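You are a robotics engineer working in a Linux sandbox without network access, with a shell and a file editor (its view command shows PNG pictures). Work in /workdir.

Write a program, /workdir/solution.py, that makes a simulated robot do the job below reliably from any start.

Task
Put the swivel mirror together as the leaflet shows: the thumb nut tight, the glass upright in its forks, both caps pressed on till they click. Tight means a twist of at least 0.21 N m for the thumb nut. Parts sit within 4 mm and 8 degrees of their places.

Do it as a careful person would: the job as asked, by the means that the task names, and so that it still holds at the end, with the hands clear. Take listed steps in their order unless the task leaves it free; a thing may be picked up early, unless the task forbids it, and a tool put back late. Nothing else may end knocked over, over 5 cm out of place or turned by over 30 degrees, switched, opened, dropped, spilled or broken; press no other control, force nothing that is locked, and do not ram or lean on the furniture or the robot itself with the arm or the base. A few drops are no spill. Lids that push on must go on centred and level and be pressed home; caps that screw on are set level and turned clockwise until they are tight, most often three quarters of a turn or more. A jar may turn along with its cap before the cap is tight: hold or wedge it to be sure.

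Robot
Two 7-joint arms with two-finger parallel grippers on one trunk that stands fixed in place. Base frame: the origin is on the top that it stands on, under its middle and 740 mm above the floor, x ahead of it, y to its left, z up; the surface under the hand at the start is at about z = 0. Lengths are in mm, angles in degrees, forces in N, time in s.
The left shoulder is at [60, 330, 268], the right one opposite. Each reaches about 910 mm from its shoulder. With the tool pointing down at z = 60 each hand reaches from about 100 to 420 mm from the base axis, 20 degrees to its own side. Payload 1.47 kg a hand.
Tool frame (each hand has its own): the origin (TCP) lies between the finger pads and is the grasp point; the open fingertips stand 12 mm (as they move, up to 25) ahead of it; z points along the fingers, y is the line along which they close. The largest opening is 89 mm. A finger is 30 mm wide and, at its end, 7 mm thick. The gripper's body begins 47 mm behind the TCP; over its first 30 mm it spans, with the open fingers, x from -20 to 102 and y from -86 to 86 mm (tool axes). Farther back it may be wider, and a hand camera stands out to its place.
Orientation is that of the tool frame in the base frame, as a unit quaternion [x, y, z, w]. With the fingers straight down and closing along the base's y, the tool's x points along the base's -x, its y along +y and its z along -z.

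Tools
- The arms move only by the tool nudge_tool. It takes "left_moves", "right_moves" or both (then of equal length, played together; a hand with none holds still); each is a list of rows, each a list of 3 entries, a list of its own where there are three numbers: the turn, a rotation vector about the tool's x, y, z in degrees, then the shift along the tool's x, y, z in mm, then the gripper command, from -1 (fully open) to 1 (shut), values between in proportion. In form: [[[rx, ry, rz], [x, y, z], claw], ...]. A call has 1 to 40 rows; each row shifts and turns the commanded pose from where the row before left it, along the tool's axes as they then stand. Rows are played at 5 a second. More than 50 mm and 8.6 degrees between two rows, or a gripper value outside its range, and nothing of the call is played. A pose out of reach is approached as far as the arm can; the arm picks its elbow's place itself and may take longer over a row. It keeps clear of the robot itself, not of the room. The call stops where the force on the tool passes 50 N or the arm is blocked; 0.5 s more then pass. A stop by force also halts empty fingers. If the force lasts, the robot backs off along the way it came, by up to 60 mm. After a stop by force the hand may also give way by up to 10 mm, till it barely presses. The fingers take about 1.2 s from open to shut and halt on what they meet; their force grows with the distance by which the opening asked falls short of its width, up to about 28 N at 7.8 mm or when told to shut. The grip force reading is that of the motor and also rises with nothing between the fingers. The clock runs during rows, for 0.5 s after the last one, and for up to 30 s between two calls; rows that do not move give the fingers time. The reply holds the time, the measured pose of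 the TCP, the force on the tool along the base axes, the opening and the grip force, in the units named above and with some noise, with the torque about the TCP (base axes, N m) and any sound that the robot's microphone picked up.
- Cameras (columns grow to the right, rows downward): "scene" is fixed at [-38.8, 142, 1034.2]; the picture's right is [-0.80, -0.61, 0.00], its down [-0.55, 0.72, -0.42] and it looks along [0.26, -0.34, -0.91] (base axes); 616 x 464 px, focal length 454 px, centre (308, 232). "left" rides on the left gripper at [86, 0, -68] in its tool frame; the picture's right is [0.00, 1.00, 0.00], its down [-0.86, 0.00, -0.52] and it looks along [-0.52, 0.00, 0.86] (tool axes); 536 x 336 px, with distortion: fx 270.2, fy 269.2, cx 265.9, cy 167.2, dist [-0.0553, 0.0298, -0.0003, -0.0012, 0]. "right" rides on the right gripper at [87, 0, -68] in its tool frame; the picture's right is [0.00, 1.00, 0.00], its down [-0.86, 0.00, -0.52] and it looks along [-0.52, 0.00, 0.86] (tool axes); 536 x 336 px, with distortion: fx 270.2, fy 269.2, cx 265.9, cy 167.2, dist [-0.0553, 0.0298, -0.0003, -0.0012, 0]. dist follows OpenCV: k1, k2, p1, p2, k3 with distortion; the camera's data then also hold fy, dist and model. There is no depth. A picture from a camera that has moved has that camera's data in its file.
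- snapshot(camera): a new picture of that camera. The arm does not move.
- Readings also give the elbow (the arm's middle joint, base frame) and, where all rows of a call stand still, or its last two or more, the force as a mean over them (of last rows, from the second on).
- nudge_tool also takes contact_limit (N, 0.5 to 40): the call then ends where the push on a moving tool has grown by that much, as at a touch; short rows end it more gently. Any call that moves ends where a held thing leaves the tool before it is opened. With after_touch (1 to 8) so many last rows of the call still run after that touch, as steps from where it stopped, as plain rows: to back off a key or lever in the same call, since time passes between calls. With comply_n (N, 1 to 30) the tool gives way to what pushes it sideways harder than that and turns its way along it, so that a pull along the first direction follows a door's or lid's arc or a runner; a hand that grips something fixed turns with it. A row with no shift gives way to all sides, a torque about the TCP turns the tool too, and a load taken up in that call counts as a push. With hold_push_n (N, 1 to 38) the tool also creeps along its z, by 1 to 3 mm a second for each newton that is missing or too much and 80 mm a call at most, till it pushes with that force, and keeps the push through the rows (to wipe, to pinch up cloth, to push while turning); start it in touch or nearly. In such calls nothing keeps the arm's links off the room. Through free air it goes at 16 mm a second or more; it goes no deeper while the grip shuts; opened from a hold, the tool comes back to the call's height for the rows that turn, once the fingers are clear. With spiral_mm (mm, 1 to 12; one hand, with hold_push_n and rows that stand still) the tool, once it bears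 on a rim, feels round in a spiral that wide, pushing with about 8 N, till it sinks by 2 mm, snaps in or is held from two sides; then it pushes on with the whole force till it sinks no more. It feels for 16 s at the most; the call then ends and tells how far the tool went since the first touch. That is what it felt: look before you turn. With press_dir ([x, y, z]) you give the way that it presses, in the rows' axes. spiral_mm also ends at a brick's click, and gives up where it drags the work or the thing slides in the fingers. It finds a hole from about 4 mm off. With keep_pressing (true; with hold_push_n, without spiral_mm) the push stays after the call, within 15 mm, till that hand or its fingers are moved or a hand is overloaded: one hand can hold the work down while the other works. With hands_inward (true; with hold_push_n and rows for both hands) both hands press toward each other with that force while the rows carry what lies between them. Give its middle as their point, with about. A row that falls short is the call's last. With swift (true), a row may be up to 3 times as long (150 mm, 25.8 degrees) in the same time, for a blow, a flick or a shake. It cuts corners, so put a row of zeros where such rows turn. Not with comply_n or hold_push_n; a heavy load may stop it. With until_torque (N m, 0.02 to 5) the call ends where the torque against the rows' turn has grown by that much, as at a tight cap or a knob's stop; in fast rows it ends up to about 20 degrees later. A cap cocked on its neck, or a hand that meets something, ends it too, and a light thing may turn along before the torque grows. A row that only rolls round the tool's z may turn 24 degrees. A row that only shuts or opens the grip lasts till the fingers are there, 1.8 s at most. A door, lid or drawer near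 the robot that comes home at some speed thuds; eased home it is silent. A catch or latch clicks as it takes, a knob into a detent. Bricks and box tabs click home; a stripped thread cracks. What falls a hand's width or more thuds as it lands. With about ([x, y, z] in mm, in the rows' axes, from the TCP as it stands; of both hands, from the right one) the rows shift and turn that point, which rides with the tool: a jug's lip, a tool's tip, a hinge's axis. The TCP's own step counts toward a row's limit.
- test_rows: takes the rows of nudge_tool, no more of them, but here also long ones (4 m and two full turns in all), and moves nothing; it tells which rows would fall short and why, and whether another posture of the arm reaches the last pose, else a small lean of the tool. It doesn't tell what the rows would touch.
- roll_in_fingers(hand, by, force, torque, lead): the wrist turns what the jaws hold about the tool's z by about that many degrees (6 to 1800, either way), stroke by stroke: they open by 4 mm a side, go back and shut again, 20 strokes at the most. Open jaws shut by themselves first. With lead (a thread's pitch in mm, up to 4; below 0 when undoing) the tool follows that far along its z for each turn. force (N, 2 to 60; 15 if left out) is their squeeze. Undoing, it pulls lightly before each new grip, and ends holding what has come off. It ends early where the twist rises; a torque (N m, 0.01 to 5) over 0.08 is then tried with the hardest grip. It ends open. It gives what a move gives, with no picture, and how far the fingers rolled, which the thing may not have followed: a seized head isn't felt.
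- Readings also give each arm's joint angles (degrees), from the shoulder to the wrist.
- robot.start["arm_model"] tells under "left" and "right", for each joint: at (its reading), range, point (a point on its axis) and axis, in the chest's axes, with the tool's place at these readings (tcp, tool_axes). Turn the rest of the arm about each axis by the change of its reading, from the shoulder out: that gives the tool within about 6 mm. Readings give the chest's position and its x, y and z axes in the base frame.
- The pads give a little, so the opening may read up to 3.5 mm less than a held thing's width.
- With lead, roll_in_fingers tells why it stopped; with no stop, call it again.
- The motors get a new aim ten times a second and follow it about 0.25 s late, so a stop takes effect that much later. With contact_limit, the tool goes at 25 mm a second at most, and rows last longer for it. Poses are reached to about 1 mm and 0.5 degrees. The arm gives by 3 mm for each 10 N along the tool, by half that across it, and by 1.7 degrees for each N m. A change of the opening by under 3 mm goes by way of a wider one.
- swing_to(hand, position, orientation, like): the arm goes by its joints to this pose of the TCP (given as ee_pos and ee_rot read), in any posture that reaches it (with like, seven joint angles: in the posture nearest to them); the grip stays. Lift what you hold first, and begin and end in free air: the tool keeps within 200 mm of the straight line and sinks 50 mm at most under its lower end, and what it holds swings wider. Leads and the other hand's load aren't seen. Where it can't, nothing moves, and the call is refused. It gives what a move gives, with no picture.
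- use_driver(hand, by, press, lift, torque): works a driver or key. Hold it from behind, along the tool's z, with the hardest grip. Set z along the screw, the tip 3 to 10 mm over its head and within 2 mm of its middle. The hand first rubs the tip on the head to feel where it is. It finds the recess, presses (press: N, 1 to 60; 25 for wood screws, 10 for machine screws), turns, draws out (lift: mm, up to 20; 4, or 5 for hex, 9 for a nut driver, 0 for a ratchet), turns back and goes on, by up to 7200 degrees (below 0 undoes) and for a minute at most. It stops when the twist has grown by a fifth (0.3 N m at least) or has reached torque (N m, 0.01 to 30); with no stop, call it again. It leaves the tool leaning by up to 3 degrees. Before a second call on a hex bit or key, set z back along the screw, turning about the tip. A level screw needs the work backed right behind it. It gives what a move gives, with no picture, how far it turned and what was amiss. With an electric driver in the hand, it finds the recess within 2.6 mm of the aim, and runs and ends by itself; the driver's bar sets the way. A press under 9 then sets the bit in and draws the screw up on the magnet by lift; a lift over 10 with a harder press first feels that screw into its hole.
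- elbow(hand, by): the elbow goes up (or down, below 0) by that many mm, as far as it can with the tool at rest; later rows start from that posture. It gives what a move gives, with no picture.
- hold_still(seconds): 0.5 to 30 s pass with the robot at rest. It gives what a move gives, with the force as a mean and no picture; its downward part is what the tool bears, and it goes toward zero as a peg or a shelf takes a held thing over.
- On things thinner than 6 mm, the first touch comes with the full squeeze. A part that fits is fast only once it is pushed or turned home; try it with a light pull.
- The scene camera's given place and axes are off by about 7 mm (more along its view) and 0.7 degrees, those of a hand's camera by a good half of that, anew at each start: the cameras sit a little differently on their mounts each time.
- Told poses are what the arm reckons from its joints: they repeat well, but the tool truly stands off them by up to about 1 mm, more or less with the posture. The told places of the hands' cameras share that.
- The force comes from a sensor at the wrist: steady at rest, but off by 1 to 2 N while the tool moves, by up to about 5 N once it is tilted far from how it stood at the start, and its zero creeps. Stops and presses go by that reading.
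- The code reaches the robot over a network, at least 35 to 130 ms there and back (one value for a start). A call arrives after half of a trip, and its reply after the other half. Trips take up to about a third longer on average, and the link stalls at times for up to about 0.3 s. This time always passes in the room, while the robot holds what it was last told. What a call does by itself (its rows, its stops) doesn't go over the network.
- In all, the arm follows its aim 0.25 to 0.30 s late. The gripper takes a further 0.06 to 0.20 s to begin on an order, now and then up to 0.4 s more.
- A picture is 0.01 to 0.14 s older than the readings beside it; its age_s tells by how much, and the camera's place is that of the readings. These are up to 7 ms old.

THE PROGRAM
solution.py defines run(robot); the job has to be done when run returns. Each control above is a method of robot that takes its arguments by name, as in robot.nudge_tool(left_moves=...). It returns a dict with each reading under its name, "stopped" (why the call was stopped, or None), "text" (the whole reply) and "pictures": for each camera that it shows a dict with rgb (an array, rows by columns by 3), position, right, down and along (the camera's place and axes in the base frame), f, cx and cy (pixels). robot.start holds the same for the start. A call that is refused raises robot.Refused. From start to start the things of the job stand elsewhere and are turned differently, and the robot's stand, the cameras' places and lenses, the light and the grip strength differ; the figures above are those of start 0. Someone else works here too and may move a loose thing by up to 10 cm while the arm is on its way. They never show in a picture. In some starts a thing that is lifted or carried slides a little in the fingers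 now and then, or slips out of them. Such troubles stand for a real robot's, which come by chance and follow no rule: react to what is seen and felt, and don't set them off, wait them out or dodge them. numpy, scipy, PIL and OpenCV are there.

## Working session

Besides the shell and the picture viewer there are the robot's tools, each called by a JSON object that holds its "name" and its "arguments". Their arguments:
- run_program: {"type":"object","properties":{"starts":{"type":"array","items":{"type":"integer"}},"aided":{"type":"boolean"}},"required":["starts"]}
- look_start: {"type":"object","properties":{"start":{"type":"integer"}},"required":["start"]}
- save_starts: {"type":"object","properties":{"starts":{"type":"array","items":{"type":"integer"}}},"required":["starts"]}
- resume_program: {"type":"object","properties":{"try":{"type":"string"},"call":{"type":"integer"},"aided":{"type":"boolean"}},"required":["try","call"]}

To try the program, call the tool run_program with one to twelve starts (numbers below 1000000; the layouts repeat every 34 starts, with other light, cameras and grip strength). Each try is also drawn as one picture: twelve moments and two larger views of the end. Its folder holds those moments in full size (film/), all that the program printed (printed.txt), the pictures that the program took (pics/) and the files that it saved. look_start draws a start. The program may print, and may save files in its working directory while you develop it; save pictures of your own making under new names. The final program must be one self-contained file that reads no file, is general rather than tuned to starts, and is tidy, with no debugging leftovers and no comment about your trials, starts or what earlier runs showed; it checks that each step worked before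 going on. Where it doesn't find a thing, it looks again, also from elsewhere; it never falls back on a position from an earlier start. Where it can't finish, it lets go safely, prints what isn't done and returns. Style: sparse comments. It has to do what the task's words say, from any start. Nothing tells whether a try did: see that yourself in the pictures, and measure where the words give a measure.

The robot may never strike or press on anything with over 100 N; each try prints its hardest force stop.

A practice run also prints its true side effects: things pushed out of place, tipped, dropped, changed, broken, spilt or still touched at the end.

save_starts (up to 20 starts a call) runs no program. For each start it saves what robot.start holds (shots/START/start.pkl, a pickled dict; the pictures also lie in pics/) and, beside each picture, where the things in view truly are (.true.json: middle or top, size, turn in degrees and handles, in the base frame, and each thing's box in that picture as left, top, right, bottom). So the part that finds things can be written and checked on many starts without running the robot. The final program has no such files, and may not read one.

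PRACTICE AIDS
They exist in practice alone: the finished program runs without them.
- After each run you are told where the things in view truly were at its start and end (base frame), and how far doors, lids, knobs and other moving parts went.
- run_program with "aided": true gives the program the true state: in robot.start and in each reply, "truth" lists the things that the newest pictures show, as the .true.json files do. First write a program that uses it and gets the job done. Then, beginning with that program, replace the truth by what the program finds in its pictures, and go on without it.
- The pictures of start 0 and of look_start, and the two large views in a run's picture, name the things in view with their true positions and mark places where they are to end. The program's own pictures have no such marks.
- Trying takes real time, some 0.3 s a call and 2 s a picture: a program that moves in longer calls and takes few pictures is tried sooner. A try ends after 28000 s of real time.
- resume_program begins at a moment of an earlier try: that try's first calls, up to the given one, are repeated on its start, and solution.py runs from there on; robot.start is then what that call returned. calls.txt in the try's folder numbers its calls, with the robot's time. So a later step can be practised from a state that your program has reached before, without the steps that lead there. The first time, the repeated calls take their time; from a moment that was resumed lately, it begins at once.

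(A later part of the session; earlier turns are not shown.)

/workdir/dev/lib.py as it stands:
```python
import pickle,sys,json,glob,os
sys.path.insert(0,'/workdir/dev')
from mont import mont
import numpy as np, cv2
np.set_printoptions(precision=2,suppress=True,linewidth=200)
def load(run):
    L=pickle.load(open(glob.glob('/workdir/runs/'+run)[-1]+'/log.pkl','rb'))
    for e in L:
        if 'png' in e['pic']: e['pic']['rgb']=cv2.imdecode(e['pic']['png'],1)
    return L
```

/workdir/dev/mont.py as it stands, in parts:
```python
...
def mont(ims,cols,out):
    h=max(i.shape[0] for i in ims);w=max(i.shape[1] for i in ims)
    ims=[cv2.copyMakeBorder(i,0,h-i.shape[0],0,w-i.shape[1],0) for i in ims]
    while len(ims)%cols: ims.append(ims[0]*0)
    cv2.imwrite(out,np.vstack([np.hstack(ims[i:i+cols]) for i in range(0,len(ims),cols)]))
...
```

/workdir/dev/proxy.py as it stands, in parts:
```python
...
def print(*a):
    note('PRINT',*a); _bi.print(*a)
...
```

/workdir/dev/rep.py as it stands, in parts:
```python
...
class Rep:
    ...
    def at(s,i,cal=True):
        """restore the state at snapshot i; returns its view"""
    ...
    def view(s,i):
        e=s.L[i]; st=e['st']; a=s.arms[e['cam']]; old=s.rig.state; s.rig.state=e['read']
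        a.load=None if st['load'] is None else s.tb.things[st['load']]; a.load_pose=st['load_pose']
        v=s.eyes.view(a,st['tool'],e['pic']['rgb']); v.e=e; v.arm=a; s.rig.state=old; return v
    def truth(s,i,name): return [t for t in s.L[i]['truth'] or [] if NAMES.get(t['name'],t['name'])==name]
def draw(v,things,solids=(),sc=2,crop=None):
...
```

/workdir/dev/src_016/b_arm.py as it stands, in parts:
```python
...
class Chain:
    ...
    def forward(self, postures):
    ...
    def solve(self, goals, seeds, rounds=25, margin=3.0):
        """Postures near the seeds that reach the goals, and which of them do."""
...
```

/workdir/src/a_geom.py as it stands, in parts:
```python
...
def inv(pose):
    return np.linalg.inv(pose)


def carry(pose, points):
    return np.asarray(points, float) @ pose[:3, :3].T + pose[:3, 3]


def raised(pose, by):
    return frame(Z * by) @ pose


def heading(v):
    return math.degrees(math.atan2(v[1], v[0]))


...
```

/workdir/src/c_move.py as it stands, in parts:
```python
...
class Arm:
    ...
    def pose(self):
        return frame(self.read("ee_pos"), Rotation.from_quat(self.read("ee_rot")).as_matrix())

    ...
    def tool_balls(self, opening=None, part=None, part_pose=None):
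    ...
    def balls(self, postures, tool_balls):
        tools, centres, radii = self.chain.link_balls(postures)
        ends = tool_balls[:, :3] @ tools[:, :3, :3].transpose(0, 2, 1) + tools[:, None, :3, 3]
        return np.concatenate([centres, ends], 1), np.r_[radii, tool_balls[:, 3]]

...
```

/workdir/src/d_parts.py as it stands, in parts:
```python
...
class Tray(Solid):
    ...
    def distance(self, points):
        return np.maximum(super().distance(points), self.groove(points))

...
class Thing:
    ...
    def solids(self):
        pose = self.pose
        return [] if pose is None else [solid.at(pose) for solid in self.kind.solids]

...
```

```bash
cd /workdir && cat src/i_job.py
```

```text
# ---------------------------------------------------------------- the job

NUT_SEAT = 112.0
SNUG, TIGHT = 0.12, 0.35        # N m: the nut has met the bar; it is tight with a margin
SUNK = 10.0                     # a part this near its seat has passed the mouth
UPRIGHT = 4.5


class Job:
    def __init__(self, robot):
        self.rig = Rig(robot)
        self.table = Table(self.rig.body)
        self.eyes, self.planner = Eyes(self.rig, self.table), Planner(self.rig, self.table)
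        self.origin = self.goal = None      # where the held part comes from and is to go
        self.misses = 0                     # how often it has failed to go in
        self.steps = [("find the parts", self.eyes.survey)]
        for part in self.table.parts:
            self.steps.append((f"fit the {part.name}", partial(self.fit, part)))
            if part.kind is NUT:
                self.steps.append(("tighten the thumb nut", self.tighten))
        self.steps.append(("set the glass upright", self.straighten))

    def run(self):
        while self.steps and self.persist(self.steps[0][1]):
            note('DONE', self.steps[0][0])  #D
            self.steps.pop(0)
        self.persist(self.withdraw)
        if self.steps:
            print("Not done: " + "; ".join(name for name, _ in self.steps))
        else:
            print("The mirror is put together.")

    def persist(self, step):
        for arm in self.rig.arms:
            arm.shunned.clear()
        for _ in range(10):
            try:
                for arm in self.rig.arms:
                    arm.back_out()
                step()
                return True
            except Trouble as trouble:
                print(trouble)
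        return False

    def locate(self, *needed):
        for thing in self.table.things:
            if thing.lost and (thing in needed or thing.pose is not None):
                self.eyes.seek(thing)
            if thing.lost and thing in needed:
                raise Trouble(f"the {thing.name} is nowhere to be seen")
            if thing.lost:
                thing.pose = None

    def holder_of(self, part):
        return next((arm for arm in self.rig.arms if arm.load is part), None)

    def fit(self, part):
        foot = self.table.foot
        for _ in range(8):
            self.locate(foot, part.root)
            arm = self.holder_of(part)
            if arm is None:
                self.note_arrival(part)
                if part.root is foot:
                    return
                if part.kind is BAR and lean(part.pose[:3, 2]) < 45:
                    self.planner.choose_bar_yaw()
                plan = self.planner.plan(part)
                if plan.pick is None:
                    part.root.lost = True
                    raise Trouble(f"the {part.name} can't be brought to its place")
                note('PLAN', part.name, plan.pick.arm.name, plan.cost, 'tilt', math.degrees(math.asin((part.pose @ plan.pick.grip)[2, 0])), 'seat', plan.seat.pose[:3, 3], 'lean', lean(part.pose[:3, 2]), lean(plan.seat.pose[:3, 2]))  #D
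                arm, self.goal, self.misses = plan.pick.arm, plan.seat, 0
                self.pick(part, plan.pick)
            # A part that doesn't go in is put down and gripped anew.
            self.deliver(arm, [self.goal] if self.misses < 2 else [])
        raise Trouble(f"the {part.name} hasn't got to its place")

    def note_arrival(self, part):
        """A part that was lost may turn out to be in its place."""
        for seat in self.planner.seats(part):
            if part.on is None and norm((part.pose - seat.pose)[:3, 3]) < 3.5 and lean(part.pose[:3, 2]) < 8:
                part.on, part.pose = seat.base, frame(seat.pose[:3, 3], turn(Z * heading(part.pose[:3, 0])))

    def reach_for(self, part, reach):
        """Brings the open fingers round the part, looking at it on the way down."""
        arm = reach.arm
        arm.open_to(reach.opening)
        arm.travel(reach.posture, self.table.solids(), PICK_LIFT)
        views = [self.eyes.look(arm)]
        self.eyes.measure(part, views)
        arm.way_out = arm.pose[2, 3], reach.opening
        for height in (25, 0):
            if arm.line(raised(part.pose @ reach.grip, height), 5, contact_limit=5)["stopped"]:
                arm.shunned.append(reach.posture)
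                raise Trouble(f"the fingers met something beside the {part.name}")
            if height:
                self.eyes.measure(part, views + [self.eyes.look(arm)])

    def grip(self, part, reach):
        arm = reach.arm
        arm.open_to(0)
        if abs(arm.opening - grip_width(part.kind, reach.grip)) > 4.5:
            raise Trouble(f"the fingers shut to {arm.opening:.0f} mm, which is not the {part.name}'s width")

    def pick(self, part, reach):
        arm = reach.arm
        self.reach_for(part, reach)
        self.grip(part, reach)
        # The fingers centre and square the part, but only along the line on which they close.
        held = inv(arm.pose) @ part.pose
        pitch = turn_of(held[:3, :3] @ reach.grip[:3, :3]) * Y
        held[1, 3] = inv(reach.grip)[1, 3]
        arm.load, arm.load_pose = part, frame(held[:3, 3], turn(pitch) @ reach.grip[:3, :3].T)
        self.origin = Seat(part.on, part.local, part.on.kind.height - part.local[2, 3] if part.on else 0, not part.on)
        part.on = part.local = None
        self.eyes.note_grip(arm)
        arm.back_out()

    def deliver(self, arm, seats):
        """Puts the held part in one of the seats, or else down somewhere, and lets go."""
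        part = arm.load
        for seat in *seats, *self.planner.spots(part, arm.pose[:3, 3]), self.origin:
            reach = self.planner.delivery(arm, seat)
            if np.isfinite(reach.cost):
                break
        else:
            raise NoWay(f"there is no place in reach for the {part.name}")
        arm.travel(reach.posture, self.table.solids(), seat.lift(part.kind))
        facing = reach.grip @ arm.load_pose
        place = self.eyes.measure_seat(arm, seat) @ facing
        note('  goal', place[:3, 3])  #D
        arm.way_out = arm.pose[2, 3], reach.opening
        arm.shunned.append(reach.posture)
        if seat.base is None:
            arm.ease(raised(place, 14), [0])
            self.lower(arm, place, 0, 3)
        else:
            self.misses += 1
            {CAP: self.press_on, NUT: self.start_nut}.get(part.kind, self.slide_in)(arm, place, seat.depth)
        arm.shunned.pop()
        arm.load, part.on, part.local = None, seat.base, seat.local
        if seat.base and part.kind is NUT:
            part.local = raised(seat.local, -THREAD_PITCH)
        if seat.loose or self.misses and seat.base is None:
            part.lose(place[:3, 3])
            arm.rise(1.5)
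            arm.open_to(reach.opening)
            arm.line(arm.aimed @ frame(Z * -15), 3)
        arm.back_out()
        if seat.base and not self.eyes.confirm(arm, part):
            part.lose(place[:3, 3])
            raise Trouble(f"the {part.name} doesn't show in its place")

    def lower(self, arm, place, depth, force=4.0):
        """Lowers the part till it bears on something, slowly at the mouth and the end; tells how far is left."""
        for end, step in ((max(depth - 16, -3), 1.2), (10, 5), (-4, 1.2)):
            way = arm.above(place) - end
            if way > 4 and arm.rise(-way, step, contact_limit=force)["stopped"]:
                break
        note('  lowered', (arm.pose @ arm.load_pose - place)[:3, 3])  #D
        return arm.above(place)

    def slide_in(self, arm, place, depth):
        arm.ease(raised(place, depth + 8))
        for width in (0, 2.5, 4, 5):
            if arm.above(place) > SUNK and self.lower(arm, place, depth) > SUNK and width:
                arm.push(4, 3, spiral_mm=width)
        note('  seated', (arm.pose @ arm.load_pose - place)[:3, 3])  #D
        if arm.above(place) > SUNK:
            raise Trouble(f"the {arm.load.name} doesn't go in")
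        if arm.load.kind is DISH and not arm.resists(arm.pose[:3, 1]):
            raise Trouble("the dish went down beside the rod")

    def peck(self, arm, place, depth):
        """Tries spots round the place; yields whenever the part has sunk past the mouth."""
        for x, y in [(0, 0), *hoop(0.9, 6), *hoop(1.7, 10)]:
            arm.ease(raised(place, depth + 3) @ frame((x, y, 0)), (12, 7, 3, 0))
            if self.lower(arm, place, depth, 3) < depth - 2.2:
                yield
            arm.rise(depth + 6 - arm.above(place), 4)

    def press_on(self, arm, place, depth):
        clicks = self.rig.clicks
        for _ in self.peck(arm, place, depth):
            for force in (5, 8, 11, 15):
                if self.rig.clicks == clicks:
                    arm.push(force, 5)
            if self.rig.clicks > clicks:
                return
        raise Trouble("the cap didn't click")

    def stroke(self, arm, end):
        """Turns the nut clockwise up to that roll, following its thread; tells whether it met resistance."""
        count = max(1, int((end - arm.roll) / 15))
        rows = [(Z * 15, Z * THREAD_PITCH * 15 / 360)] * count
        return bool(arm.play(rows, until_torque=SNUG, comply_n=1.5)["stopped"])

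    def wind_back(self, arm, by):
        count = max(1, math.ceil(by / 23))
        arm.play([(Z * -by / count, Z * 0)] * count)

    def start_nut(self, arm, place, depth):
        """Sets the nut on the rod and turns it till the thread holds it."""
        solids = self.table.solids(*self.table.pile(self.table.foot))
        low, high = arm.roll_range(solids + [solid.at(frame(Z * 45)) for solid in solids])
        self.wind_back(arm, arm.roll - low)
        place = frame(place[:3, 3], turn(Z * heading((arm.pose @ arm.load_pose)[:3, 0])))
        for _ in self.peck(arm, place, depth):
            self.stroke(arm, high)
            if arm.resists(Z):
                return
            break
        raise Trouble("the thumb nut didn't take the thread")

    def tighten(self):
        table, nut = self.table, self.table.nut
        self.locate(table.foot)
        grips = [raised(grip_pose(NUT, yaw, 0), 2.5) for yaw in NUT.yaws]
        options = [reach for arm in self.rig.arms for reach in self.planner.picks(arm, nut, grips)]
        reach = min(options, key=lambda r: r.cost + np.abs(r.posture - r.arm.posture).max() / 60)
        if not np.isfinite(reach.cost):
            raise NoWay("the thumb nut is out of reach")
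        arm, reach.opening = reach.arm, NUT.width + 13
        self.reach_for(nut, reach)
        low, high = arm.roll_range(table.solids(*table.pile(table.foot)))
        self.wind_back(arm, arm.roll - low)
        snug = False
        while nut.local[2, 3] > NUT_SEAT - 4:
            idle, start = arm.read("wrist_torque")[2], heading(arm.pose[:3, 0])
            self.grip(nut, reach)
            if snug and self.twist(arm, idle):
                break
            snug = self.stroke(arm, high)
            turned = (start - heading(arm.pose[:3, 0]) + 10) % 360 - 10
            nut.local = raised(nut.local, -THREAD_PITCH * turned / 360)
            note('  stroke', turned, snug, nut.local[2, 3])  #D
            centre = arm.pose[:2, 3]
            arm.open_to(reach.opening)
            # The nut has eight flats.
            flats = (arm.roll - low + 5) // 45
            self.wind_back(arm, 45 * (min(flats, 1) if snug else flats))
            arm.line(frame((*centre, (nut.pose @ reach.grip)[2, 3]), aim(heading(arm.aimed[:3, 0]))))
        else:
            raise Trouble("the thumb nut doesn't get tight")
        note('  nut ends at', nut.local[2, 3])  #D
        nut.local = frame(Z * NUT_SEAT)
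        arm.back_out()
        self.eyes.find_bar([self.eyes.look(arm)])
        if not self.eyes.confirm(arm, nut):
            raise Trouble("the thumb nut doesn't show down on the bar")

    def twist(self, arm, idle):
        """The last part of a turn, bearing down so that the foot doesn't turn along; tells whether it got tight."""
        arm.push(8, 5)
        wanted = np.clip(TIGHT - (arm.read("wrist_torque")[2] - idle), 0.15, 0.5)
        reply = arm.play([(Z * 1.5, Z * 0)] * 30, hold_push_n=8, until_torque=float(wanted))
        return bool(reply["stopped"])

    def straighten(self):
        """Looks at the glass and, if it leans, pinches it upright."""
        glass = self.table.glass
        self.locate(self.table.foot)
        upright = self.planner.seats(glass)[0]
        grips = [grip_pose(GLASS, yaw, tilt) for tilt in (0, 15, 30, 42) for yaw in GLASS.yaws]
        reach = cheapest([r for arm in self.rig.arms for r in self.planner.places(arm, glass, upright, grips)])
        if not np.isfinite(reach.cost):
            raise NoWay("the glass is out of reach")
        arm = reach.arm
        arm.travel(reach.posture, self.table.solids(), PICK_LIFT)
        arm.open_to(70)
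        tilt, beyond = 0.0, 3.0
        for _ in range(5):
            self.rig.settle(6)
            before, tilt = tilt, self.eyes.glass_tilt(arm)
            beyond = max(beyond + 1.5 * np.sign(before * tilt), 0)
            note('  glass tilt', tilt)  #D
            if abs(tilt) < UPRIGHT:
                return
            arm.way_out = arm.pose[2, 3], 70
            if arm.line(upright.pose @ reach.grip, 5, contact_limit=4)["stopped"]:
                raise Trouble("the fingers met the glass")
            for opening in (*range(62, 10, -8), 0):
                arm.open_to(opening)
            # Its pins roll to one side of their slots; tipping it the other way makes them slip to the middle.
            pins, pinch = raised(upright.pose, 60), arm.aimed
            for angle in np.array([1, 2, 3, 2, 1, 0]) / 3 * beyond * -np.sign(tilt):
                arm.line(pins @ spin(X * angle) @ inv(pins) @ pinch)
            arm.back_out()
        raise Trouble("the glass doesn't stay upright")

    def withdraw(self):
        """Puts back what a hand still holds, and lifts the hands clear."""
        for arm in self.rig.arms:
            if arm.load is not None:
                self.deliver(arm, [self.origin])
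            goal, reached = arm.chain.solve(raised(arm.pose, 60), arm.posture)
            if reached[0] and arm.pose[2, 3] < 340:
                with suppress(NoWay):
                    arm.travel(goal[0], self.table.solids())


def run(robot):
    Job(robot).run()
```

```bash
cd /workdir && cat dev/proxy.py dev/build.sh dev/tr.sh dev/tru.py; cat dev/rep.py; ls runs | tail -30
```

```text
# ---- development logging
import pickle as _pk, time as _tm, traceback as _tb, builtins as _bi, sys as _sys
_LOG=[]; _OUT=open('trace.txt','w'); _T0=_tm.time()
def note(*a):
    _OUT.write(' '.join(np.array2string(x,precision=2,suppress_small=True,max_line_width=200) if isinstance(x,np.ndarray) else f'{x:.2f}' if isinstance(x,float) else str(x) for x in a)+'\n'); _OUT.flush()
def print(*a):
    note('PRINT',*a); _bi.print(*a)
class _Proxy:
    def __init__(s,r): s._r=r; s.start=r.start; s.Refused=r.Refused; s._n=0; s._last=r.start; s._h='left'
    def __getattr__(s,name):
        def f(**kw):
            s._n+=1
            st=[x.name for x in _tb.extract_stack() if x.name not in('f','call','play','run','<module>','settle','main') and x.name[0]!='_'][-4:]
            try: o=getattr(s._r,name)(**kw)
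            except s._r.Refused as e:
                note(f'#{s._n}',name,'REFUSED',e,kw if name=='swing_to' else ''); raise
            if name=='snapshot':
                c=kw['camera']; p=dict(o['pictures'][c]); p['png']=cv2.imencode('.png',p.pop('rgb'))[1]
                _LOG.append(dict(tag=f'#{s._n} '+'/'.join(st[-3:-1]),cam=c,pic=p,read={k:v for k,v in s._last.items() if k not in('pictures','text','truth')},truth=o.get('truth')))
                note(f'#{s._n}','SNAP',len(_LOG),c,'/'.join(st))
            elif name=='test_rows': note(f'#{s._n}','test',o['text'])
            else:
                s._last=o; h=s._h=kw.get('hand') or ('left' if 'left_moves' in kw else 'right' if 'right_moves' in kw else s._h)
                ex=[l for l in o['text'].split('\n') if not l.startswith(('left_','right_','chest','time')) and 'joints allow' not in l]
                op={k:v for k,v in kw.items() if k not in('hand','left_moves','right_moves','position','orientation','like','seconds')}
                if name=='swing_to': op='dq %.0f q %s'%(np.abs(np.array(kw['like'])-o[h+'_joint angles']).max(),np.round(o[h+'_joint angles']).astype(int).tolist())
                elif 'press_dir' in op: op['press_dir']='..'
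                if 'about' in op: op['about']='..'
                note(f'#{s._n}','%.0f/%.0f'%(o['time'],_tm.time()-_T0),name[:5],h[0],'/'.join(st[-3:]),op or '',o[h+'_ee_pos'],'F',o[h+'_force'],'T',o[h+'_wrist_torque'],'op',o[h+'_opening'],o[h+'_finger_force'],('STOP '+o['stopped'].replace('stopped in ','').replace('the force on the tool changed by as much as was asked','touch').split('; the commanded')[0]) if o['stopped'] else '',*[l for l in ex if not o['stopped'] or o['stopped'] not in l])
            return o
        return f
_run=run
def run(robot):
    try: _run(_Proxy(robot))
    except Exception: note(_tb.format_exc()); _bi.print('CRASH',_tb.format_exc()[-600:])
    finally:
        _pk.dump(_LOG,open('log.pkl','wb')); _pk.dump(dict(robot.start),open('start.pkl','wb')); note('real',_tm.time()-_T0); _OUT.close()
def keep(eyes,arm,axes):
    tb=eyes.table; c=eyes.cameras[arm]
    _LOG[-1]['st']=dict(tool=frame(arm.pose[:3,3],axes),mount=c.mount,told=c.told,tcol=c.table,load=arm.load and tb.things.index(arm.load),load_pose=arm.load_pose,things=[(t.on and tb.things.index(t.on),t.local,t.lost) for t in tb.things])
#!/bin/bash
cd /workdir
if [ "$1" = final ]; then cat src/[a-i]_*.py | grep -v '#D$' > solution.py; else cat src/[a-i]_*.py dev/proxy.py > solution.py; fi
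python3 -m py_compile solution.py && wc -l solution.py
#!/bin/bash
# usage: tr.sh RUN [width]
grep -v -e "hold_ " runs/$1/trace.txt | sed "s/\.0\([],]\)/\1/g; s/, /,/g; s/'//g; s/contact_limit/cl/; s/ T \[[^]]*,\([^],]*\)\]/ Tz \1/; s/  */ /g; s/nudge //; s/\[ /[/g; s/-0\. /0 /g; s/\. / /g; s/ (\(left\|right\) hand)//; s/\(op [0-9.]*\) [0-9.]*/\1/" | cut -c1-${2:-170}
import sys; sys.path.insert(0,'/workdir/dev')
from rep import *
r=Rep(sys.argv[1]); last=None
for i in range(9,len(r.L)):
    s=[(n,t['centre'],t['yaw'],t['tilt']) for n in sys.argv[2].split(',') for t in r.truth(i,n)]
    v=np.array([[*c,y,t] for n,c,y,t in s])
    if not v.size: continue
    if last is None or v.shape!=last.shape or np.abs(v-last).max()>1.5: print(i,r.L[i]['tag'],str(s).replace('.0','').replace("'",'')); last=v
# offline replay helpers
from lib import *
import time
QUIET=[False]
def note(*a):
    if not QUIET[0]: print(*[f'{x:.2f}' if isinstance(x,float) else x for x in a])
def keep(*a): pass
exec(''.join(open(f).read() for f in sorted(glob.glob('/workdir/src/[a-i]_*.py'))))
NAMES={'mirror foot':'foot','trinket dish':'dish','stem sleeve':'sleeve','fork post':'post','round mirror':'glass','post cap':'cap','mirror holder':'glass holder'}
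class R:
    class Refused(Exception): pass
class Rep:
    def __init__(s,run):
        s.L=[None]+load(run); r=R(); r.start=pickle.load(open(glob.glob('/workdir/runs/'+run)[-1]+'/start.pkl','rb')); s.j=Job(r); s.tb=s.j.table; s.rig=s.j.rig; s.eyes=s.j.eyes; s.arms={a.name:a for a in s.rig.arms}
    def at(s,i,cal=True):
        """restore the state at snapshot i; returns its view"""
        e=s.L[i]; st=e['st']; s.rig.state=e['read']; a=s.arms[e['cam']]
        for t,(on,local,lost) in zip(s.tb.things,st['things']): t.on=None if on is None else s.tb.things[on]; t.local=local; t.lost=lost
        for x in s.rig.arms: x.load=None; x.aimed=x.pose
        if cal:
            for x in s.rig.arms:
                k=[f for f in s.L[1:i+1] if f['cam']==x.name][-1:]; k=[f for f in k if f['st']['tcol'] is not None and not np.allclose(f['st']['mount'],f['st']['told'])] or [f for f in s.L[9:] if f['cam']==x.name][:1]
                if k: c=s.eyes.cameras[x]; c.mount=k[0]['st']['mount']; c.table=k[0]['st']['tcol']
        return s.view(i)
    def view(s,i):
        e=s.L[i]; st=e['st']; a=s.arms[e['cam']]; old=s.rig.state; s.rig.state=e['read']
        a.load=None if st['load'] is None else s.tb.things[st['load']]; a.load_pose=st['load_pose']
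        v=s.eyes.view(a,st['tool'],e['pic']['rgb']); v.e=e; v.arm=a; s.rig.state=old; return v
    def truth(s,i,name): return [t for t in s.L[i]['truth'] or [] if NAMES.get(t['name'],t['name'])==name]
def draw(v,things,solids=(),sc=2,crop=None):
    im=cv2.resize(v.rgb[:,:,::-1],None,fx=sc,fy=sc,interpolation=cv2.INTER_CUBIC); P=[]
    so=list(solids)+[s for t in things for s in t.solids]
    for t in things:
        if t.pose is None: continue
        for sh in t.shapes:
            p,n=v.outline(sh,so)
            for u in v.project(p): cv2.circle(im,tuple(((u+.5)*sc-.5).round().astype(int)),1 if sc>2 else 0,(0,255,0),-1); P.append(u)
    if crop and P:
        c=((np.min(P,0)+np.max(P,0))/2*sc).astype(int); c=np.clip(c,crop//2,np.array(im.shape[1::-1])-crop//2); im=im[c[1]-crop//2:c[1]+crop//2,c[0]-crop//2:c[0]+crop//2]
    return im
def dm(c): d=inv(c.told)@c.mount; return np.r_[d[:3,3],turn_of(d[:3,:3])]
015_start113
015_start114
016_start102
016_start103
016_start109
016_start114
016_start115
016_start116
016_start117
016_start118
016_start119
016_start120
016_start121
016_start122
017_start102
017_start103
017_start104
017_start105
017_start106
017_start108
017_start109
017_start110
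018_start102
018_start103
018_start104
018_start105
018_start108
018_start109
018_start110
018_start111
```

```bash
cd /workdir && grep -n "" runs/018_start103/trace.txt | sed -n '150,290p' | cut -c1-230
```

```text
150:found again thumb nut [189.83 120.09   4.93] 0.92/180 0.91/180 0.88/177 0.75/0 0.74/0 0.61/90
151:SEEN thumb nut [189.83 120.09   6.93] 180.00 true None None
152:RIGHT thumb nut
153:SEEN thumb nut [189.83 120.09   6.93] 180.00 true None None
154:TUMBLE thumb nut left 17.07 tilt -33.00 to [432.71  76.08  24.89] 92.00
155:#110 214/420 nudge l reach_for/open_to/stay  [276.1, 75.1, 210.3] F [0.2, -0.1, -0.7] T [0.02, 0.07, 0.0] op 48.70 0.10 
156:#111 216/422 swing l travel/follow/swing dq 0 q [72, -9, 5, 153, -24, 63, -27] [189.2, 118.5, 89.1] F [1.4, -0.6, -0.4] T [0.1, 0.16, 0.13] op 48.70 0.10 
157:#112 217/423 hold_ l pick/reach_for/look  [189.5, 118.7, 89.3] F [1.5, -0.4, -0.5] T [0.09, 0.17, 0.13] op 48.70 0.00 
158:#113 SNAP 23 left move/pick/reach_for/look
159:  fit thumb nut q 0.97 at [191.1  120.42  14.38] -50.44 moved [ 1.26  0.33 -0.05] [ 0.   -0.    1.43] bare 0.00
160:#114 219/426 nudge l pick/reach_for/line {'contact_limit': 5} [190.0, 119.0, 54.9] F [1.9, -0.3, -0.5] T [0.06, 0.23, 0.15] op 48.70 0.10 
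161:#115 220/426 hold_ l pick/reach_for/look  [190.1, 119.1, 54.8] F [1.5, -0.2, -0.5] T [0.05, 0.17, 0.11] op 48.70 0.10 
162:#116 SNAP 24 left move/pick/reach_for/look
163:  fit thumb nut q 0.97 at [191.   120.19  14.61] -50.30 moved [-0.1  -0.24  0.18] [ 0.   -0.    0.14] bare 0.00
164:#117 222/429 nudge l pick/reach_for/line {'contact_limit': 5} [190.3, 119.0, 30.5] F [1.6, -0.2, -0.8] T [0.08, 0.18, 0.12] op 48.70 0.10 
165:#118 224/431 nudge l grip/open_to/stay  [190.3, 119.0, 30.5] F [1.7, -0.6, -0.5] T [0.08, 0.21, 0.14] op 29.60 27.90 
166:#119 225/432 hold_ l pick/note_grip/look  [190.3, 119.0, 30.5] F [1.4, -0.5, -0.6] T [0.07, 0.18, 0.12] op 29.20 28.20 
167:#120 SNAP 25 left move/pick/note_grip/look
168:#121 226/435 nudge l back_out/rise/line  [189.9, 119.0, 88.3] F [1.1, -0.4, -1.0] T [0.08, 0.13, 0.09] op 29.20 27.70 
169:#122 229/439 swing l travel/follow/swing dq 0 q [45, -6, 0, 103, 0, 82, -22] [378.0, 11.4, 350.2] F [0.1, 0.2, -0.7] T [-0.04, 0.02, -0.01] op 29.20 28.50 
170:#123 231/442 swing l follow/swing/swing dq 2 q [24, 6, 13, 135, -3, 13, -17] [485.4, 6.7, 146.7] F [0.1, -0.7, -0.1] T [0.11, 0.06, 0.04] op 29.20 27.70 
171:#124 232/444 swing l swing/swing/swing dq 0 q [11, 12, 22, 151, -4, -21, -14] [469.8, 39.6, 100.0] F [0.1, -1.0, 0.2] T [0.17, 0.1, 0.06] op 29.20 27.90 
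172:#125 234/447 swing l swing/swing/swing dq 1 q [0, 17, 29, 167, -6, -56, -10] [420.5, 85.8, 109.7] F [0.3, -1.2, 0.7] T [0.22, 0.18, 0.08] op 29.20 27.20 
173:#126 235/449 swing l travel/follow/swing dq 1 q [3, 34, 25, 163, -4, -67, -18] [420.9, 85.9, 60.1] F [0.5, -1.3, 0.7] T [0.22, 0.2, 0.08] op 29.20 27.60 
174:#127 236/450 hold_ l deliver/measure_seat/look  [420.7, 86.0, 60.4] F [0.3, -1.4, 0.7] T [0.23, 0.17, 0.1] op 29.20 27.50 
175:#128 SNAP 26 left move/deliver/measure_seat/look
176:  slide thumb nut q 0.99 0.99 [ 0.15 -0.   -0.  ] 0.00
177:  goal [432.71  76.08  24.89]
178:#129 238/455 nudge l deliver/ease/line {'contact_limit': 6} [421.1, 85.5, 40.9] F [0.5, -1.3, 0.8] T [0.23, 0.2, 0.07] op 29.20 28.10  the left forearm leant on something, up to 9 N
179:#130 241/459 nudge l lower/rise/line {'contact_limit': 3} [421.2, 86.3, 26.3] F [0.3, -1.3, 2.1] T [0.24, 0.19, 0.07] op 29.20 27.80 STOP row 14 (left hand): touch the left forearm leant on something, up to 8 N
180:  lowered [ 0.44  0.23 -0.84]
181:#131 242/461 nudge l deliver/rise/line  [420.7, 85.5, 27.8] F [0.4, -1.2, 0.5] T [0.19, 0.18, 0.07] op 29.20 28.30 
182:#132 243/462 nudge l deliver/open_to/stay  [420.8, 85.6, 27.9] F [0.5, -1.1, 1.0] T [0.17, 0.15, 0.05] op 40.30 0.00 
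183:#133 245/464 nudge l move/deliver/line  [411.0, 94.1, 36.7] F [0.2, -1.5, 1.1] T [0.21, 0.13, 0.12] op 40.30 0.00 
184:#134 246/465 nudge l back_out/open_to/stay  [411.1, 94.1, 36.6] F [0.1, -1.5, 0.9] T [0.19, 0.11, 0.13] op 40.30 0.00 
185:#135 247/466 nudge l back_out/rise/line  [411.1, 93.8, 60.1] F [0.1, -1.1, 1.1] T [0.18, 0.13, 0.09] op 40.30 0.10 
186:  make way left 6 [ -0.   1.  -0.  75.   0. 104.   0.] 73.28 True 73.28
187:#136 249/470 swing l make_way/follow/swing dq 0 q [-6, -2, 30, 171, -19, -45, 6] [411.0, 93.7, 160.7] F [0.3, -1.2, 1.2] T [0.2, 0.16, 0.08] op 40.30 0.10 
188:#137 252/474 swing l follow/swing/swing dq 8 q [-12, 0, 24, 123, -10, 29, 3] [614.0, 221.5, 260.7] F [0.9, -1.0, -0.2] T [0.13, 0.12, 0.07] op 40.30 0.00 
189:#138 254/476 swing l follow/swing/swing dq 17 q [-16, 2, 17, 75, 0, 104, 0] [509.6, 330.2, 470.4] F [0.0, -0.4, -0.8] T [0.06, 0.02, -0.01] op 40.30 0.10 
190:#139 256/479 swing r follow/swing/swing dq 5 q [15, 0, 5, 91, 0, 88, -32] [507.2, -166.5, 380.8] F [0.7, -0.6, -0.2] T [0.09, 0.11, 0.02] op 39.90 0.20 
191:#140 258/481 swing r follow/swing/swing dq 2 q [54, 26, 2, 61, -1, 93, -64] [396.6, 154.3, 354.9] F [0.7, -0.9, 0.2] T [0.12, 0.1, 0.02] op 39.90 0.10 
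192:#141 259/482 hold_ r seek/peer/look  [396.7, 154.3, 354.3] F [0.5, -0.7, -0.1] T [0.11, 0.09, 0.02] op 39.90 0.20 
193:#142 SNAP 27 right locate/seek/peer/look
194:found again thumb nut [439.19  71.67  14.62] 0.88/90 0.88/90 0.88/90 0.85/90 0.85/90 0.85/90
195:  make way right 45 [-15. -25.  -0. 121.   0.  84.  -0.] 310.50 True 441.53
196:#143 264/499 swing r follow/swing/swing dq 4 q [23, 1, -3, 91, 0, 88, -32] [506.4, -167.2, 380.1] F [0.7, -0.6, -0.1] T [0.09, 0.11, 0.02] op 39.90 0.10 
197:#144 266/501 swing r follow/swing/swing dq 0 q [-15, -25, 0, 121, 0, 84, 0] [398.8, -420.3, 350.0] F [0.6, -0.4, -0.1] T [0.07, 0.09, 0.02] op 39.90 0.00 
198:#145 268/503 swing l travel/follow/swing dq 1 q [33, 36, 0, 67, 1, 96, 3] [528.9, 22.8, 217.6] F [0.6, 0.3, -0.6] T [-0.04, 0.12, 0.04] op 40.30 0.00 
199:#146 269/503 hold_ l inspect/peer/look  [528.9, 23.3, 217.8] F [0.8, 0.6, -0.5] T [-0.07, 0.15, 0.05] op 40.30 0.00 
200:#147 SNAP 28 left seek/inspect/peer/look
201:found again thumb nut [439.81  71.64  13.81] 0.94/90 0.94/90 0.94/90 0.92/90 0.92/90 0.92/90
202:  make way left 6 [ -0.   1.  -0.  75.   0. 104.   0.] 122.15 True 153.15
203:#148 279/527 swing l make_way/follow/swing dq 2 q [2, 2, -2, 75, 0, 104, 0] [510.7, 330.1, 468.8] F [0.5, -0.1, -0.4] T [0.01, 0.1, 0.0] op 40.30 0.10 
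204:#149 280/530 swing r follow/swing/swing dq 4 q [13, -1, 4, 104, 0, 78, -6] [512.9, -192.8, 316.8] F [0.5, -0.6, -0.3] T [0.12, 0.08, 0.01] op 39.90 0.00 
205:#150 282/531 swing r follow/swing/swing dq 1 q [47, 22, 2, 86, 0, 72, -12] [449.5, 105.3, 238.2] F [0.4, -0.6, 0.2] T [0.12, 0.07, 0.02] op 39.90 0.10 
206:#151 283/532 hold_ r inspect/peer/look  [450.1, 103.8, 238.0] F [0.5, -0.5, -0.2] T [0.08, 0.08, 0.01] op 39.90 0.10 
207:#152 SNAP 29 right seek/inspect/peer/look
208:found again thumb nut [440.04  71.52  14.03] 0.89/90 0.89/90 0.89/90 0.89/90 0.89/90 0.89/90
209:SEEN thumb nut [438.57  72.87  14.03] 90.00 true [439.0, 72.0, 14.0] 90
210:TUMBLE thumb nut left 4.06 tilt -33.00 to [439.76  70.22   6.09] 2.00
211:#153 295/555 nudge l reach_for/open_to/stay  [509.9, 330.2, 469.7] F [0.3, 0.0, -0.7] T [-0.01, 0.06, 0.0] op 48.30 0.10 
212:  make way right 45 [-15. -25.  -0. 121.   0.  84.  -0.] 297.36 True 386.23
213:#154 297/558 swing r follow/swing/swing dq 3 q [18, -1, -2, 104, 0, 78, -6] [513.5, -194.6, 318.2] F [0.4, -0.8, 0.0] T [0.12, 0.06, 0.02] op 39.90 0.20 
214:#155 299/561 swing r follow/swing/swing dq 0 q [-15, -25, 0, 121, 0, 84, 0] [397.1, -420.3, 350.0] F [0.6, -1.0, 0.1] T [0.15, 0.1, 0.02] op 39.90 0.10 
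215:#156 300/563 swing l travel/follow/swing dq 1 q [36, 36, 0, 89, -3, 88, -5] [448.2, 64.0, 90.1] F [0.7, 0.5, -0.9] T [-0.03, 0.14, 0.08] op 48.30 0.10 
216:#157 301/564 hold_ l pick/reach_for/look  [448.3, 64.7, 90.4] F [0.8, 0.1, -0.7] T [0.03, 0.15, 0.06] op 48.30 0.20 
217:#158 SNAP 30 left move/pick/reach_for/look
218:  fit thumb nut q 0.91 at [432.46  78.53  13.49] 47.06 moved [-0.57  0.6  -0.53] [ 0.    0.   -0.53] bare 0.00
219:#159 304/569 nudge l pick/reach_for/line {'contact_limit': 5} [447.1, 65.3, 54.9] F [0.8, 0.3, -0.4] T [-0.02, 0.15, 0.07] op 48.30 0.20 
220:#160 305/570 hold_ l pick/reach_for/look  [447.0, 65.3, 55.1] F [1.0, 0.4, -0.8] T [-0.02, 0.19, 0.09] op 48.30 0.10 
221:#161 SNAP 31 left move/pick/reach_for/look
222:  fit thumb nut q 0.92 at [433.06  78.1   14.05] 46.70 moved [ 0.6  -0.43  0.03] [ 0.    0.   -0.36] bare 0.00
223:#162 306/574 nudge l pick/reach_for/line {'contact_limit': 5} [447.2, 64.6, 30.6] F [0.7, 0.7, -0.8] T [-0.05, 0.14, 0.09] op 48.30 0.20 
224:#163 308/576 nudge l grip/open_to/stay  [447.2, 64.5, 30.8] F [1.0, 0.4, -0.9] T [-0.01, 0.22, 0.1] op 27.50 27.50 
225:#164 309/577 hold_ l pick/note_grip/look  [447.2, 64.5, 30.8] F [1.0, 0.6, -0.8] T [-0.04, 0.22, 0.11] op 27.50 27.70 
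226:#165 SNAP 32 left move/pick/note_grip/look
227:#166 311/582 nudge l back_out/rise/line  [447.4, 64.8, 89.5] F [0.8, 0.5, -1.7] T [-0.02, 0.18, 0.08] op 27.50 27.90 
228:#167 313/585 swing l travel/follow/swing dq 1 q [31, -4, -1, 119, 0, 65, -10] [449.8, 105.2, 239.7] F [0.8, -0.6, -1.3] T [0.07, 0.12, -0.01] op 27.50 28.20 
229:#168 315/590 swing l follow/swing/swing dq 1 q [19, 7, 8, 142, -7, 5, -9] [503.8, 86.5, 109.7] F [0.1, -0.7, -0.1] T [0.11, 0.07, 0.04] op 27.50 27.80 
230:#169 317/592 swing l follow/swing/swing dq 0 q [5, 18, 20, 165, -13, -55, -8] [427.3, 81.5, 107.8] F [0.4, -1.0, 0.8] T [0.21, 0.19, 0.04] op 27.50 28.00 
231:#170 318/594 swing l travel/follow/swing dq 1 q [8, 33, 18, 161, -11, -65, -14] [428.0, 81.2, 57.9] F [0.4, -1.2, 0.7] T [0.22, 0.19, 0.07] op 27.50 27.80 
232:#171 319/596 hold_ l deliver/measure_seat/look  [427.7, 81.2, 58.1] F [0.4, -1.4, 0.7] T [0.23, 0.18, 0.08] op 27.50 28.20 
233:#172 SNAP 33 left move/deliver/measure_seat/look
234:  slide thumb nut q 0.98 0.99 [ 1.21 -0.   -1.04] 0.72
235:  goal [439.76  70.22   6.09]
236:#173 321/601 nudge l deliver/ease/line {'contact_limit': 6} [428.1, 81.2, 38.5] F [0.5, -1.0, 0.6] T [0.2, 0.18, 0.04] op 27.50 27.50  the left forearm leant on something, up to 5 N
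237:#174 324/608 nudge l lower/rise/line {'contact_limit': 3} [428.8, 80.4, 26.7] F [0.1, -1.4, 1.9] T [0.21, 0.14, 0.07] op 27.50 27.50 STOP row 13 (left hand): touch the left forearm leant on something, up to 9 N
238:  lowered [ 0.73 -0.61  2.13]
239:#175 325/609 nudge l deliver/rise/line  [428.8, 80.5, 28.1] F [0.2, -1.0, 0.9] T [0.21, 0.18, 0.07] op 27.50 28.20 
240:#176 326/611 nudge l deliver/open_to/stay  [428.7, 80.5, 28.1] F [0.3, -1.0, 1.4] T [0.2, 0.17, 0.06] op 40.70 0.00 
241:#177 327/612 nudge l move/deliver/line  [419.5, 88.8, 36.6] F [0.2, -1.3, 1.1] T [0.21, 0.14, 0.08] op 41.20 0.10 
242:#178 328/614 nudge l back_out/open_to/stay  [419.5, 88.5, 36.5] F [0.4, -1.2, 1.3] T [0.21, 0.17, 0.06] op 41.20 0.10 
243:#179 329/615 nudge l back_out/rise/line  [418.6, 89.0, 58.7] F [0.4, -1.2, 0.9] T [0.18, 0.14, 0.07] op 41.20 0.20 
244:  make way left 2 [  0. -34.  -0. 107.  -0. 107.   0.] 101.61 True 101.61
245:#180 332/619 swing l make_way/follow/swing dq 0 q [-1, 0, 21, 168, -26, -44, 7] [417.9, 88.8, 158.8] F [0.1, -1.1, 1.1] T [0.19, 0.14, 0.07] op 41.20 0.10 
246:#181 333/621 swing l swing/swing/swing dq 3 q [2, -8, 13, 153, -22, -6, 7] [520.9, 171.5, 190.2] F [0.4, -1.1, 0.5] T [0.15, 0.11, 0.09] op 41.20 0.00 
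247:#182 335/622 swing l swing/swing/swing dq 0 q [-1, -17, 11, 138, -13, 32, 4] [537.3, 261.6, 273.3] F [0.8, -0.9, -0.1] T [0.12, 0.11, 0.08] op 40.70 0.10 
248:#183 337/624 swing l follow/swing/swing dq 0 q [0, -34, 0, 107, 0, 107, 0] [319.2, 329.8, 470.3] F [0.3, 0.3, -0.4] T [-0.05, 0.07, -0.01] op 41.20 0.00 
249:#184 339/625 swing r follow/swing/swing dq 5 q [13, 2, 5, 89, 0, 89, -19] [518.5, -180.5, 384.0] F [0.4, -0.5, 0.1] T [0.09, 0.05, 0.01] op 39.90 0.00 
250:#185 341/627 swing r follow/swing/swing dq 1 q [51, 29, 1, 57, -1, 94, -38] [434.8, 137.7, 354.6] F [0.3, -0.7, -0.1] T [0.11, 0.04, 0.01] op 39.90 0.00 
251:#186 342/628 hold_ r seek/peer/look  [435.3, 137.3, 355.0] F [0.2, -0.8, -0.1] T [0.13, 0.02, 0.01] op 39.90 0.00 
252:#187 SNAP 34 right locate/seek/peer/look
253:found again thumb nut [440.58  71.2    9.47] 0.85/0 0.85/0 0.78/180 0.76/180 0.60/175 0.59/90
254:#188 347/647 swing r travel/follow/swing dq 1 q [58, 40, -5, 72, -7, 83, -35] [436.6, 120.4, 152.3] F [-0.1, -0.8, -0.6] T [0.1, 0.0, 0.01] op 39.90 0.10 
255:#189 348/648 hold_ r inspect/peer/look  [437.2, 121.1, 153.3] F [0.5, -0.7, 0.1] T [0.11, 0.07, -0.02] op 39.90 0.10 
256:#190 SNAP 35 right seek/inspect/peer/look
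257:found again thumb nut [440.33  70.92   9.29] 0.93/0 0.92/0 0.89/0 0.88/0 0.80/180 0.79/180
258:  make way right 45 [-15. -25.  -0. 121.   0.  84.  -0.] 349.60 True 414.73
259:#191 357/678 swing r follow/swing/swing dq 1 q [22, 7, -4, 96, -4, 84, -18] [524.5, -190.0, 291.4] F [0.2, -1.2, 0.7] T [0.18, 0.01, -0.01] op 39.90 0.10 
260:#192 359/680 swing r follow/swing/swing dq 0 q [-15, -25, 0, 121, 0, 84, 0] [397.5, -421.5, 350.1] F [0.6, -1.1, 0.5] T [0.18, 0.08, 0.02] op 39.90 0.00 
261:#193 360/682 swing l travel/follow/swing dq 0 q [0, -18, 0, 95, 0, 103, 2] [410.1, 330.3, 468.9] F [0.1, -0.1, -0.8] T [0.0, 0.02, 0.0] op 40.70 0.00 
262:#194 362/684 swing l travel/follow/swing dq 7 q [27, 4, 7, 112, -1, 64, 4] [468.3, 58.8, 226.2] F [0.5, 0.2, -0.6] T [-0.04, 0.09, 0.01] op 40.70 0.10 
263:#195 363/685 hold_ l inspect/peer/look  [468.2, 59.1, 226.4] F [0.4, 0.1, -0.5] T [-0.03, 0.08, 0.01] op 40.70 0.00 
264:#196 SNAP 36 left seek/inspect/peer/look
265:found again thumb nut [440.41  71.01   9.41] 0.90/0 0.90/0 0.87/1 0.86/0 0.66/180 0.64/180
266:SEEN thumb nut [440.41  71.01   7.41] 0.00 true [441.0, 71.0, 8.0] 0
267:UPSET cap
268:TUMBLE cap right 20.43 tilt 55.00 to [ 748.81 -229.12   16.22] 88.00
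269:#197 376/710 nudge r reach_for/open_to/stay  [398.1, -420.5, 349.9] F [0.4, -0.9, 0.3] T [0.14, 0.05, 0.02] op 43.30 0.10 
270:#198 378/714 swing r follow/swing/swing dq 0 q [-6, 23, 15, 90, 3, 43, -21] [729.0, -228.0, 263.5] F [0.4, -1.1, 0.1] T [0.15, 0.06, 0.12] op 43.30 0.10 
271:#199 380/716 swing r follow/swing/swing dq 3 q [3, 72, 30, 60, 5, 3, -40] [859.0, -42.8, 88.1] F [0.5, -0.9, 0.2] T [0.06, 0.06, 0.19] op 43.30 0.10 
272:#200 381/716 hold_ r pick/reach_for/look  [860.0, -43.3, 88.3] F [0.4, -0.8, 0.3] T [0.06, 0.06, 0.18] op 43.30 0.10 
273:#201 SNAP 37 right move/pick/reach_for/look
274:  fit cap q 0.95 at [870.08 -36.82  -0.28] -162.36 moved [ 1.26 -0.61 -0.28] [ 0. -0.  0.] bare 0.00
275:#202 384/720 nudge r pick/reach_for/line {'contact_limit': 5} [860.9, -44.3, 52.5] F [0.2, -0.8, 0.3] T [0.06, 0.04, 0.16] op 43.30 0.10 
276:#203 384/722 hold_ r pick/reach_for/look  [860.9, -44.5, 52.6] F [0.5, -1.1, 0.4] T [0.08, 0.07, 0.22] op 43.30 0.20 
277:#204 SNAP 38 right move/pick/reach_for/look
278:  fit cap q 0.95 at [869.88 -36.84  -0.67] -162.36 moved [-0.21 -0.02 -0.67] [ 0. -0.  0.] bare 0.00
279:#205 386/725 nudge r pick/reach_for/line {'contact_limit': 5} [860.2, -43.9, 27.4] F [0.6, -0.8, 0.4] T [0.05, 0.09, 0.2] op 43.30 0.10 
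280:#206 388/728 nudge r grip/open_to/stay  [860.3, -44.3, 27.7] F [0.4, -1.2, 0.6] T [0.07, 0.07, 0.21] op 22.90 28.20 
281:#207 389/730 hold_ r pick/note_grip/look  [860.3, -44.2, 27.6] F [0.6, -0.9, 0.6] T [0.05, 0.07, 0.19] op 22.90 28.20 
282:#208 SNAP 39 right move/pick/note_grip/look
283:#209 391/735 nudge r back_out/rise/line  [860.1, -45.0, 87.8] F [0.6, -1.0, 0.0] T [0.08, 0.06, 0.21] op 22.90 27.40 
284:#210 392/739 swing r travel/follow/swing dq 2 q [6, 52, 23, 52, 4, 27, -27] [859.9, -45.0, 337.9] F [0.4, -1.1, 0.2] T [0.11, 0.04, 0.22] op 22.90 28.30 
285:#211 swing_to REFUSED it found no way there; nothing moved {'hand': 'right', 'position': [746.9661222128789, -257.16530481374366, 68.12082865597324], 'like': [-13.736102098026043, 56.897421776696056, 17.728244160370345, 64.841
286:#212 398/750 nudge r follow/swing/trace  [746.7, -257.2, 67.2] F [0.3, -0.8, 0.1] T [0.13, 0.01, 0.07] op 22.90 28.00 
287:#213 399/753 hold_ r deliver/measure_seat/look  [747.0, -256.9, 67.6] F [0.2, -0.9, 0.2] T [0.13, 0.01, 0.07] op 22.90 27.60 
288:#214 SNAP 40 right move/deliver/measure_seat/look
289:  slide cap q 0.95 1.00 [ 1.71 -0.   -1.24] 0.45
290:  goal [ 748.81 -229.12   16.22]
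```

```bash
cd /workdir && grep -c -e "leant" runs/01[4-8]*/trace.txt | grep -v ":0"; grep -h -e "leant" runs/01[4-8]*/trace.txt | cut -c1-90,150-290 | head -20; cat > /tmp/a.py <<'E'
import sys; sys.path.insert(0,'/workdir/dev')
from rep import *
np.set_printoptions(precision=1,suppress=True,linewidth=200)
r=Rep('018_start103'); v=r.at(26); a=r.arms['left']; tb=r.tb
print(tb.leaflet.pose, heading(tb.leaflet.pose[:3,0]))
for i in range(1,40):
    t=r.truth(i,'leaflet')
    if t: print(i,t); break
q=a.posture; tool=a.chain.forward(q)[0][0]; q2=a.chain.solve(raised(tool,-20),q)[0]
c,rad=a.balls(q2,a.tool_balls())
for k in range(18): print(k,c[0,k],rad[k],tb.leaflet.solids[0].distance(c[0,k])-rad[k], carry(inv(tb.leaflet.pose),c[0,k]))
print(tb.leaflet.solids[0].corners)
ims=[draw(r.view(i),[tb.leaflet],sc=1) for i in range(1,9)]
mont(ims,3)
E
OMP_NUM_THREADS=1 python3 /tmp/a.py; ls runs/018_start103/film | head -20
```

```text
runs/015_start103/trace.txt:12
runs/015_start109/trace.txt:1
runs/018_start103/trace.txt:4
#15 17/37 swing l travel/follow/swing dq 8 q [28, -30, -3, 122, -1, 88, -136] [355.4, 199.0.00 STOP stopped (left hand): the arm was blocked the left forearm leant on something, up to 48 N stops so far: 1
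#16 18/39 nudge l survey/rise/line  [355.8, 200.0, 368.7] F [0.1, 0.1, -0.1] T [-0.03, 0.0g, up to 13 N stops so far: 1
#17 19/41 nudge r survey/rise/line  [339.7, -230.0, 370.2] F [0.2, -0.1, 0.1] T [0.01, 0.0g, up to 8 N stops so far: 1
#18 25/54 swing r travel/follow/swing dq 2 q [22, -34, -2, 124, -1, 90, -134] [340.1, -230 0.10  the left forearm leant on something, up to 16 N stops so far: 1
#19 26/59 hold_ r persist/survey/look  [340.1, -230.1, 370.0] F [0.1, 0.0, -0.2] T [0.01, ng, up to 12 N stops so far: 1
#21 28/68 swing r travel/follow/swing dq 0 q [20, -34, 0, 124, 0, 90, -45] [339.9, -230.3,10  the left forearm leant on something, up to 20 N stops so far: 1
#22 30/71 hold_ r persist/survey/look  [339.9, -230.2, 369.5] F [0.3, -0.2, 0.2] T [0.03, ng, up to 16 N stops so far: 1
#24 32/79 swing r travel/follow/swing dq 1 q [21, -34, -1, 124, 0, 90, 45] [340.1, -230.7,0  the left forearm leant on something, up to 21 N stops so far: 1
#25 33/82 hold_ r persist/survey/look  [340.1, -230.6, 369.8] F [0.4, -0.3, 0.0] T [0.04, ng, up to 19 N stops so far: 1
#27 36/90 swing r travel/follow/swing dq 0 q [19, -34, 0, 124, 0, 90, 135] [339.9, -230.2,10  the left forearm leant on something, up to 24 N stops so far: 1
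#28 37/91 hold_ r persist/survey/look  [339.9, -230.2, 369.8] F [0.3, 0.0, 0.0] T [0.0, 0., up to 22 N stops so far: 1
#30 39/98 swing l travel/follow/swing dq 5 q [23, -30, 0, 122, 0, 88, -138] [353.4, 201.8,.10 STOP stopped (left hand): the arm was blocked (forearm on something outside) the left forearm leant on something, up to 40 N hardest pres
#15 19/41 swing l travel/follow/swing dq 11 q [31, -26, -2, 120, 0, 85, -142] [364.8, 168.0.10 STOP stopped (left hand): the arm was blocked the left forearm leant on something, up to 57 N hardest press of base, trunk or arm so far
#129 238/455 nudge l deliver/ease/line {'contact_limit': 6} [421.1, 85.5, 40.9] F [0.5, -1rm leant on something, up to 9 N
#130 241/459 nudge l lower/rise/line {'contact_limit': 3} [421.2, 86.3, 26.3] F [0.3, -1.3t hand): touch the left forearm leant on something, up to 8 N
#173 321/601 nudge l deliver/ease/line {'contact_limit': 6} [428.1, 81.2, 38.5] F [0.5, -1rm leant on something, up to 5 N
#174 324/608 nudge l lower/rise/line {'contact_limit': 3} [428.8, 80.4, 26.7] F [0.1, -1.4t hand): touch the left forearm leant on something, up to 9 N
[[  1.    0.1   0.  427.1]
 [ -0.1   1.    0.  318.1]
 [  0.    0.    1.    0. ]
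 [  0.    0.    0.    1. ]] -5.000000000000033
1 [{'name': 'leaflet', 'centre': [425.0, 320.0, 133.0], 'size': [420.0, 193.0, 265.0], 'yaw': -5.0, 'tilt': 0, 'foot_top_z': [0.0, 265.0]}]
0 [ 60. 330. 268.] 56.0 126.003136294646 [-366.7  -20.2  268. ]
1 [ 54.5 258.2 268. ] 52.0 165.16893717620107 [-365.9  -92.2  268. ]
2 [ 93.1 255.3 313.8] 48.0 164.64956392921724 [-327.2  -91.8  313.8]
3 [129.8 269.5 355.9] 50.0 154.7665345510003 [-291.9  -74.4  355.9]
4 [140.4 323.8 363.5] 52.0 114.37302542876324 [-286.1  -19.3  363.5]
5 [182.2 320.7 413.2] 50.0 137.2737530071198 [-244.1  -18.8  413.2]
6 [217.6 318.  455.2] 50.0 168.9154070026671 [-208.6  -18.4  455.2]
7 [283.5 291.8 460.9] 56.0 178.58507788609722 [-140.7  -38.8  460.9]
8 [304.2 340.7 446.6] 50.0 147.45715075472359 [-124.3   11.8  446.6]
9 [351.3 297.3 385.5] 50.0 118.86912731391578 [-73.6 -27.4 385.5]
10 [315.2 248.1 357.2] 50.0 142.64302661517954 [-105.3  -79.6  357.2]
11 [294.1 242.3 306.7] 46.0 123.53428339567003 [-125.8  -87.2  306.7]
12 [273.  236.5 256.2] 46.0 100.4255401761605 [-146.3  -94.8  256.2]
13 [236.2 201.  215.7] 42.0 112.2739349122485 [-179.9 -133.3  215.7]
14 [198.8 179.9 146.6] 42.0 92.03374600859283 [-215.3 -157.6  146.6]
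15 [217.4 221.2 123.2] 50.0 35.50248987018084 [-200.4 -114.8  123.2]
16 [260.6 219.5 186.2] 50.0 70.36365541709026 [-157.2 -112.7  186.2]
17 [295.2 190.7 154.7] 44.0 79.02279984416245 [-120.2 -138.5  154.7]
[[209.4 240.4   1.7]
 [225.9 428.4 266.3]
 [209.9 245.2  -1.7]
 [226.3 433.2 262.8]
 [627.8 203.8   1.7]
 [644.3 391.8 266.3]
 [628.3 208.6  -1.7]
 [644.7 396.6 262.8]]
00_0s.png
01_54s.png
02_77s.png
03_135s.png
04_193s.png
05_295s.png
06_376s.png
07_520s.png
08_720s.png
09_934s.png
10_1036s.png
11_1165s.pngTraceback (most recent call last):
  File "/tmp/a.py", line 14, in <module>
    mont(ims,3)
    ~~~~^^^^^^^
TypeError: mont() missing 1 required positional argument: 'out'
```

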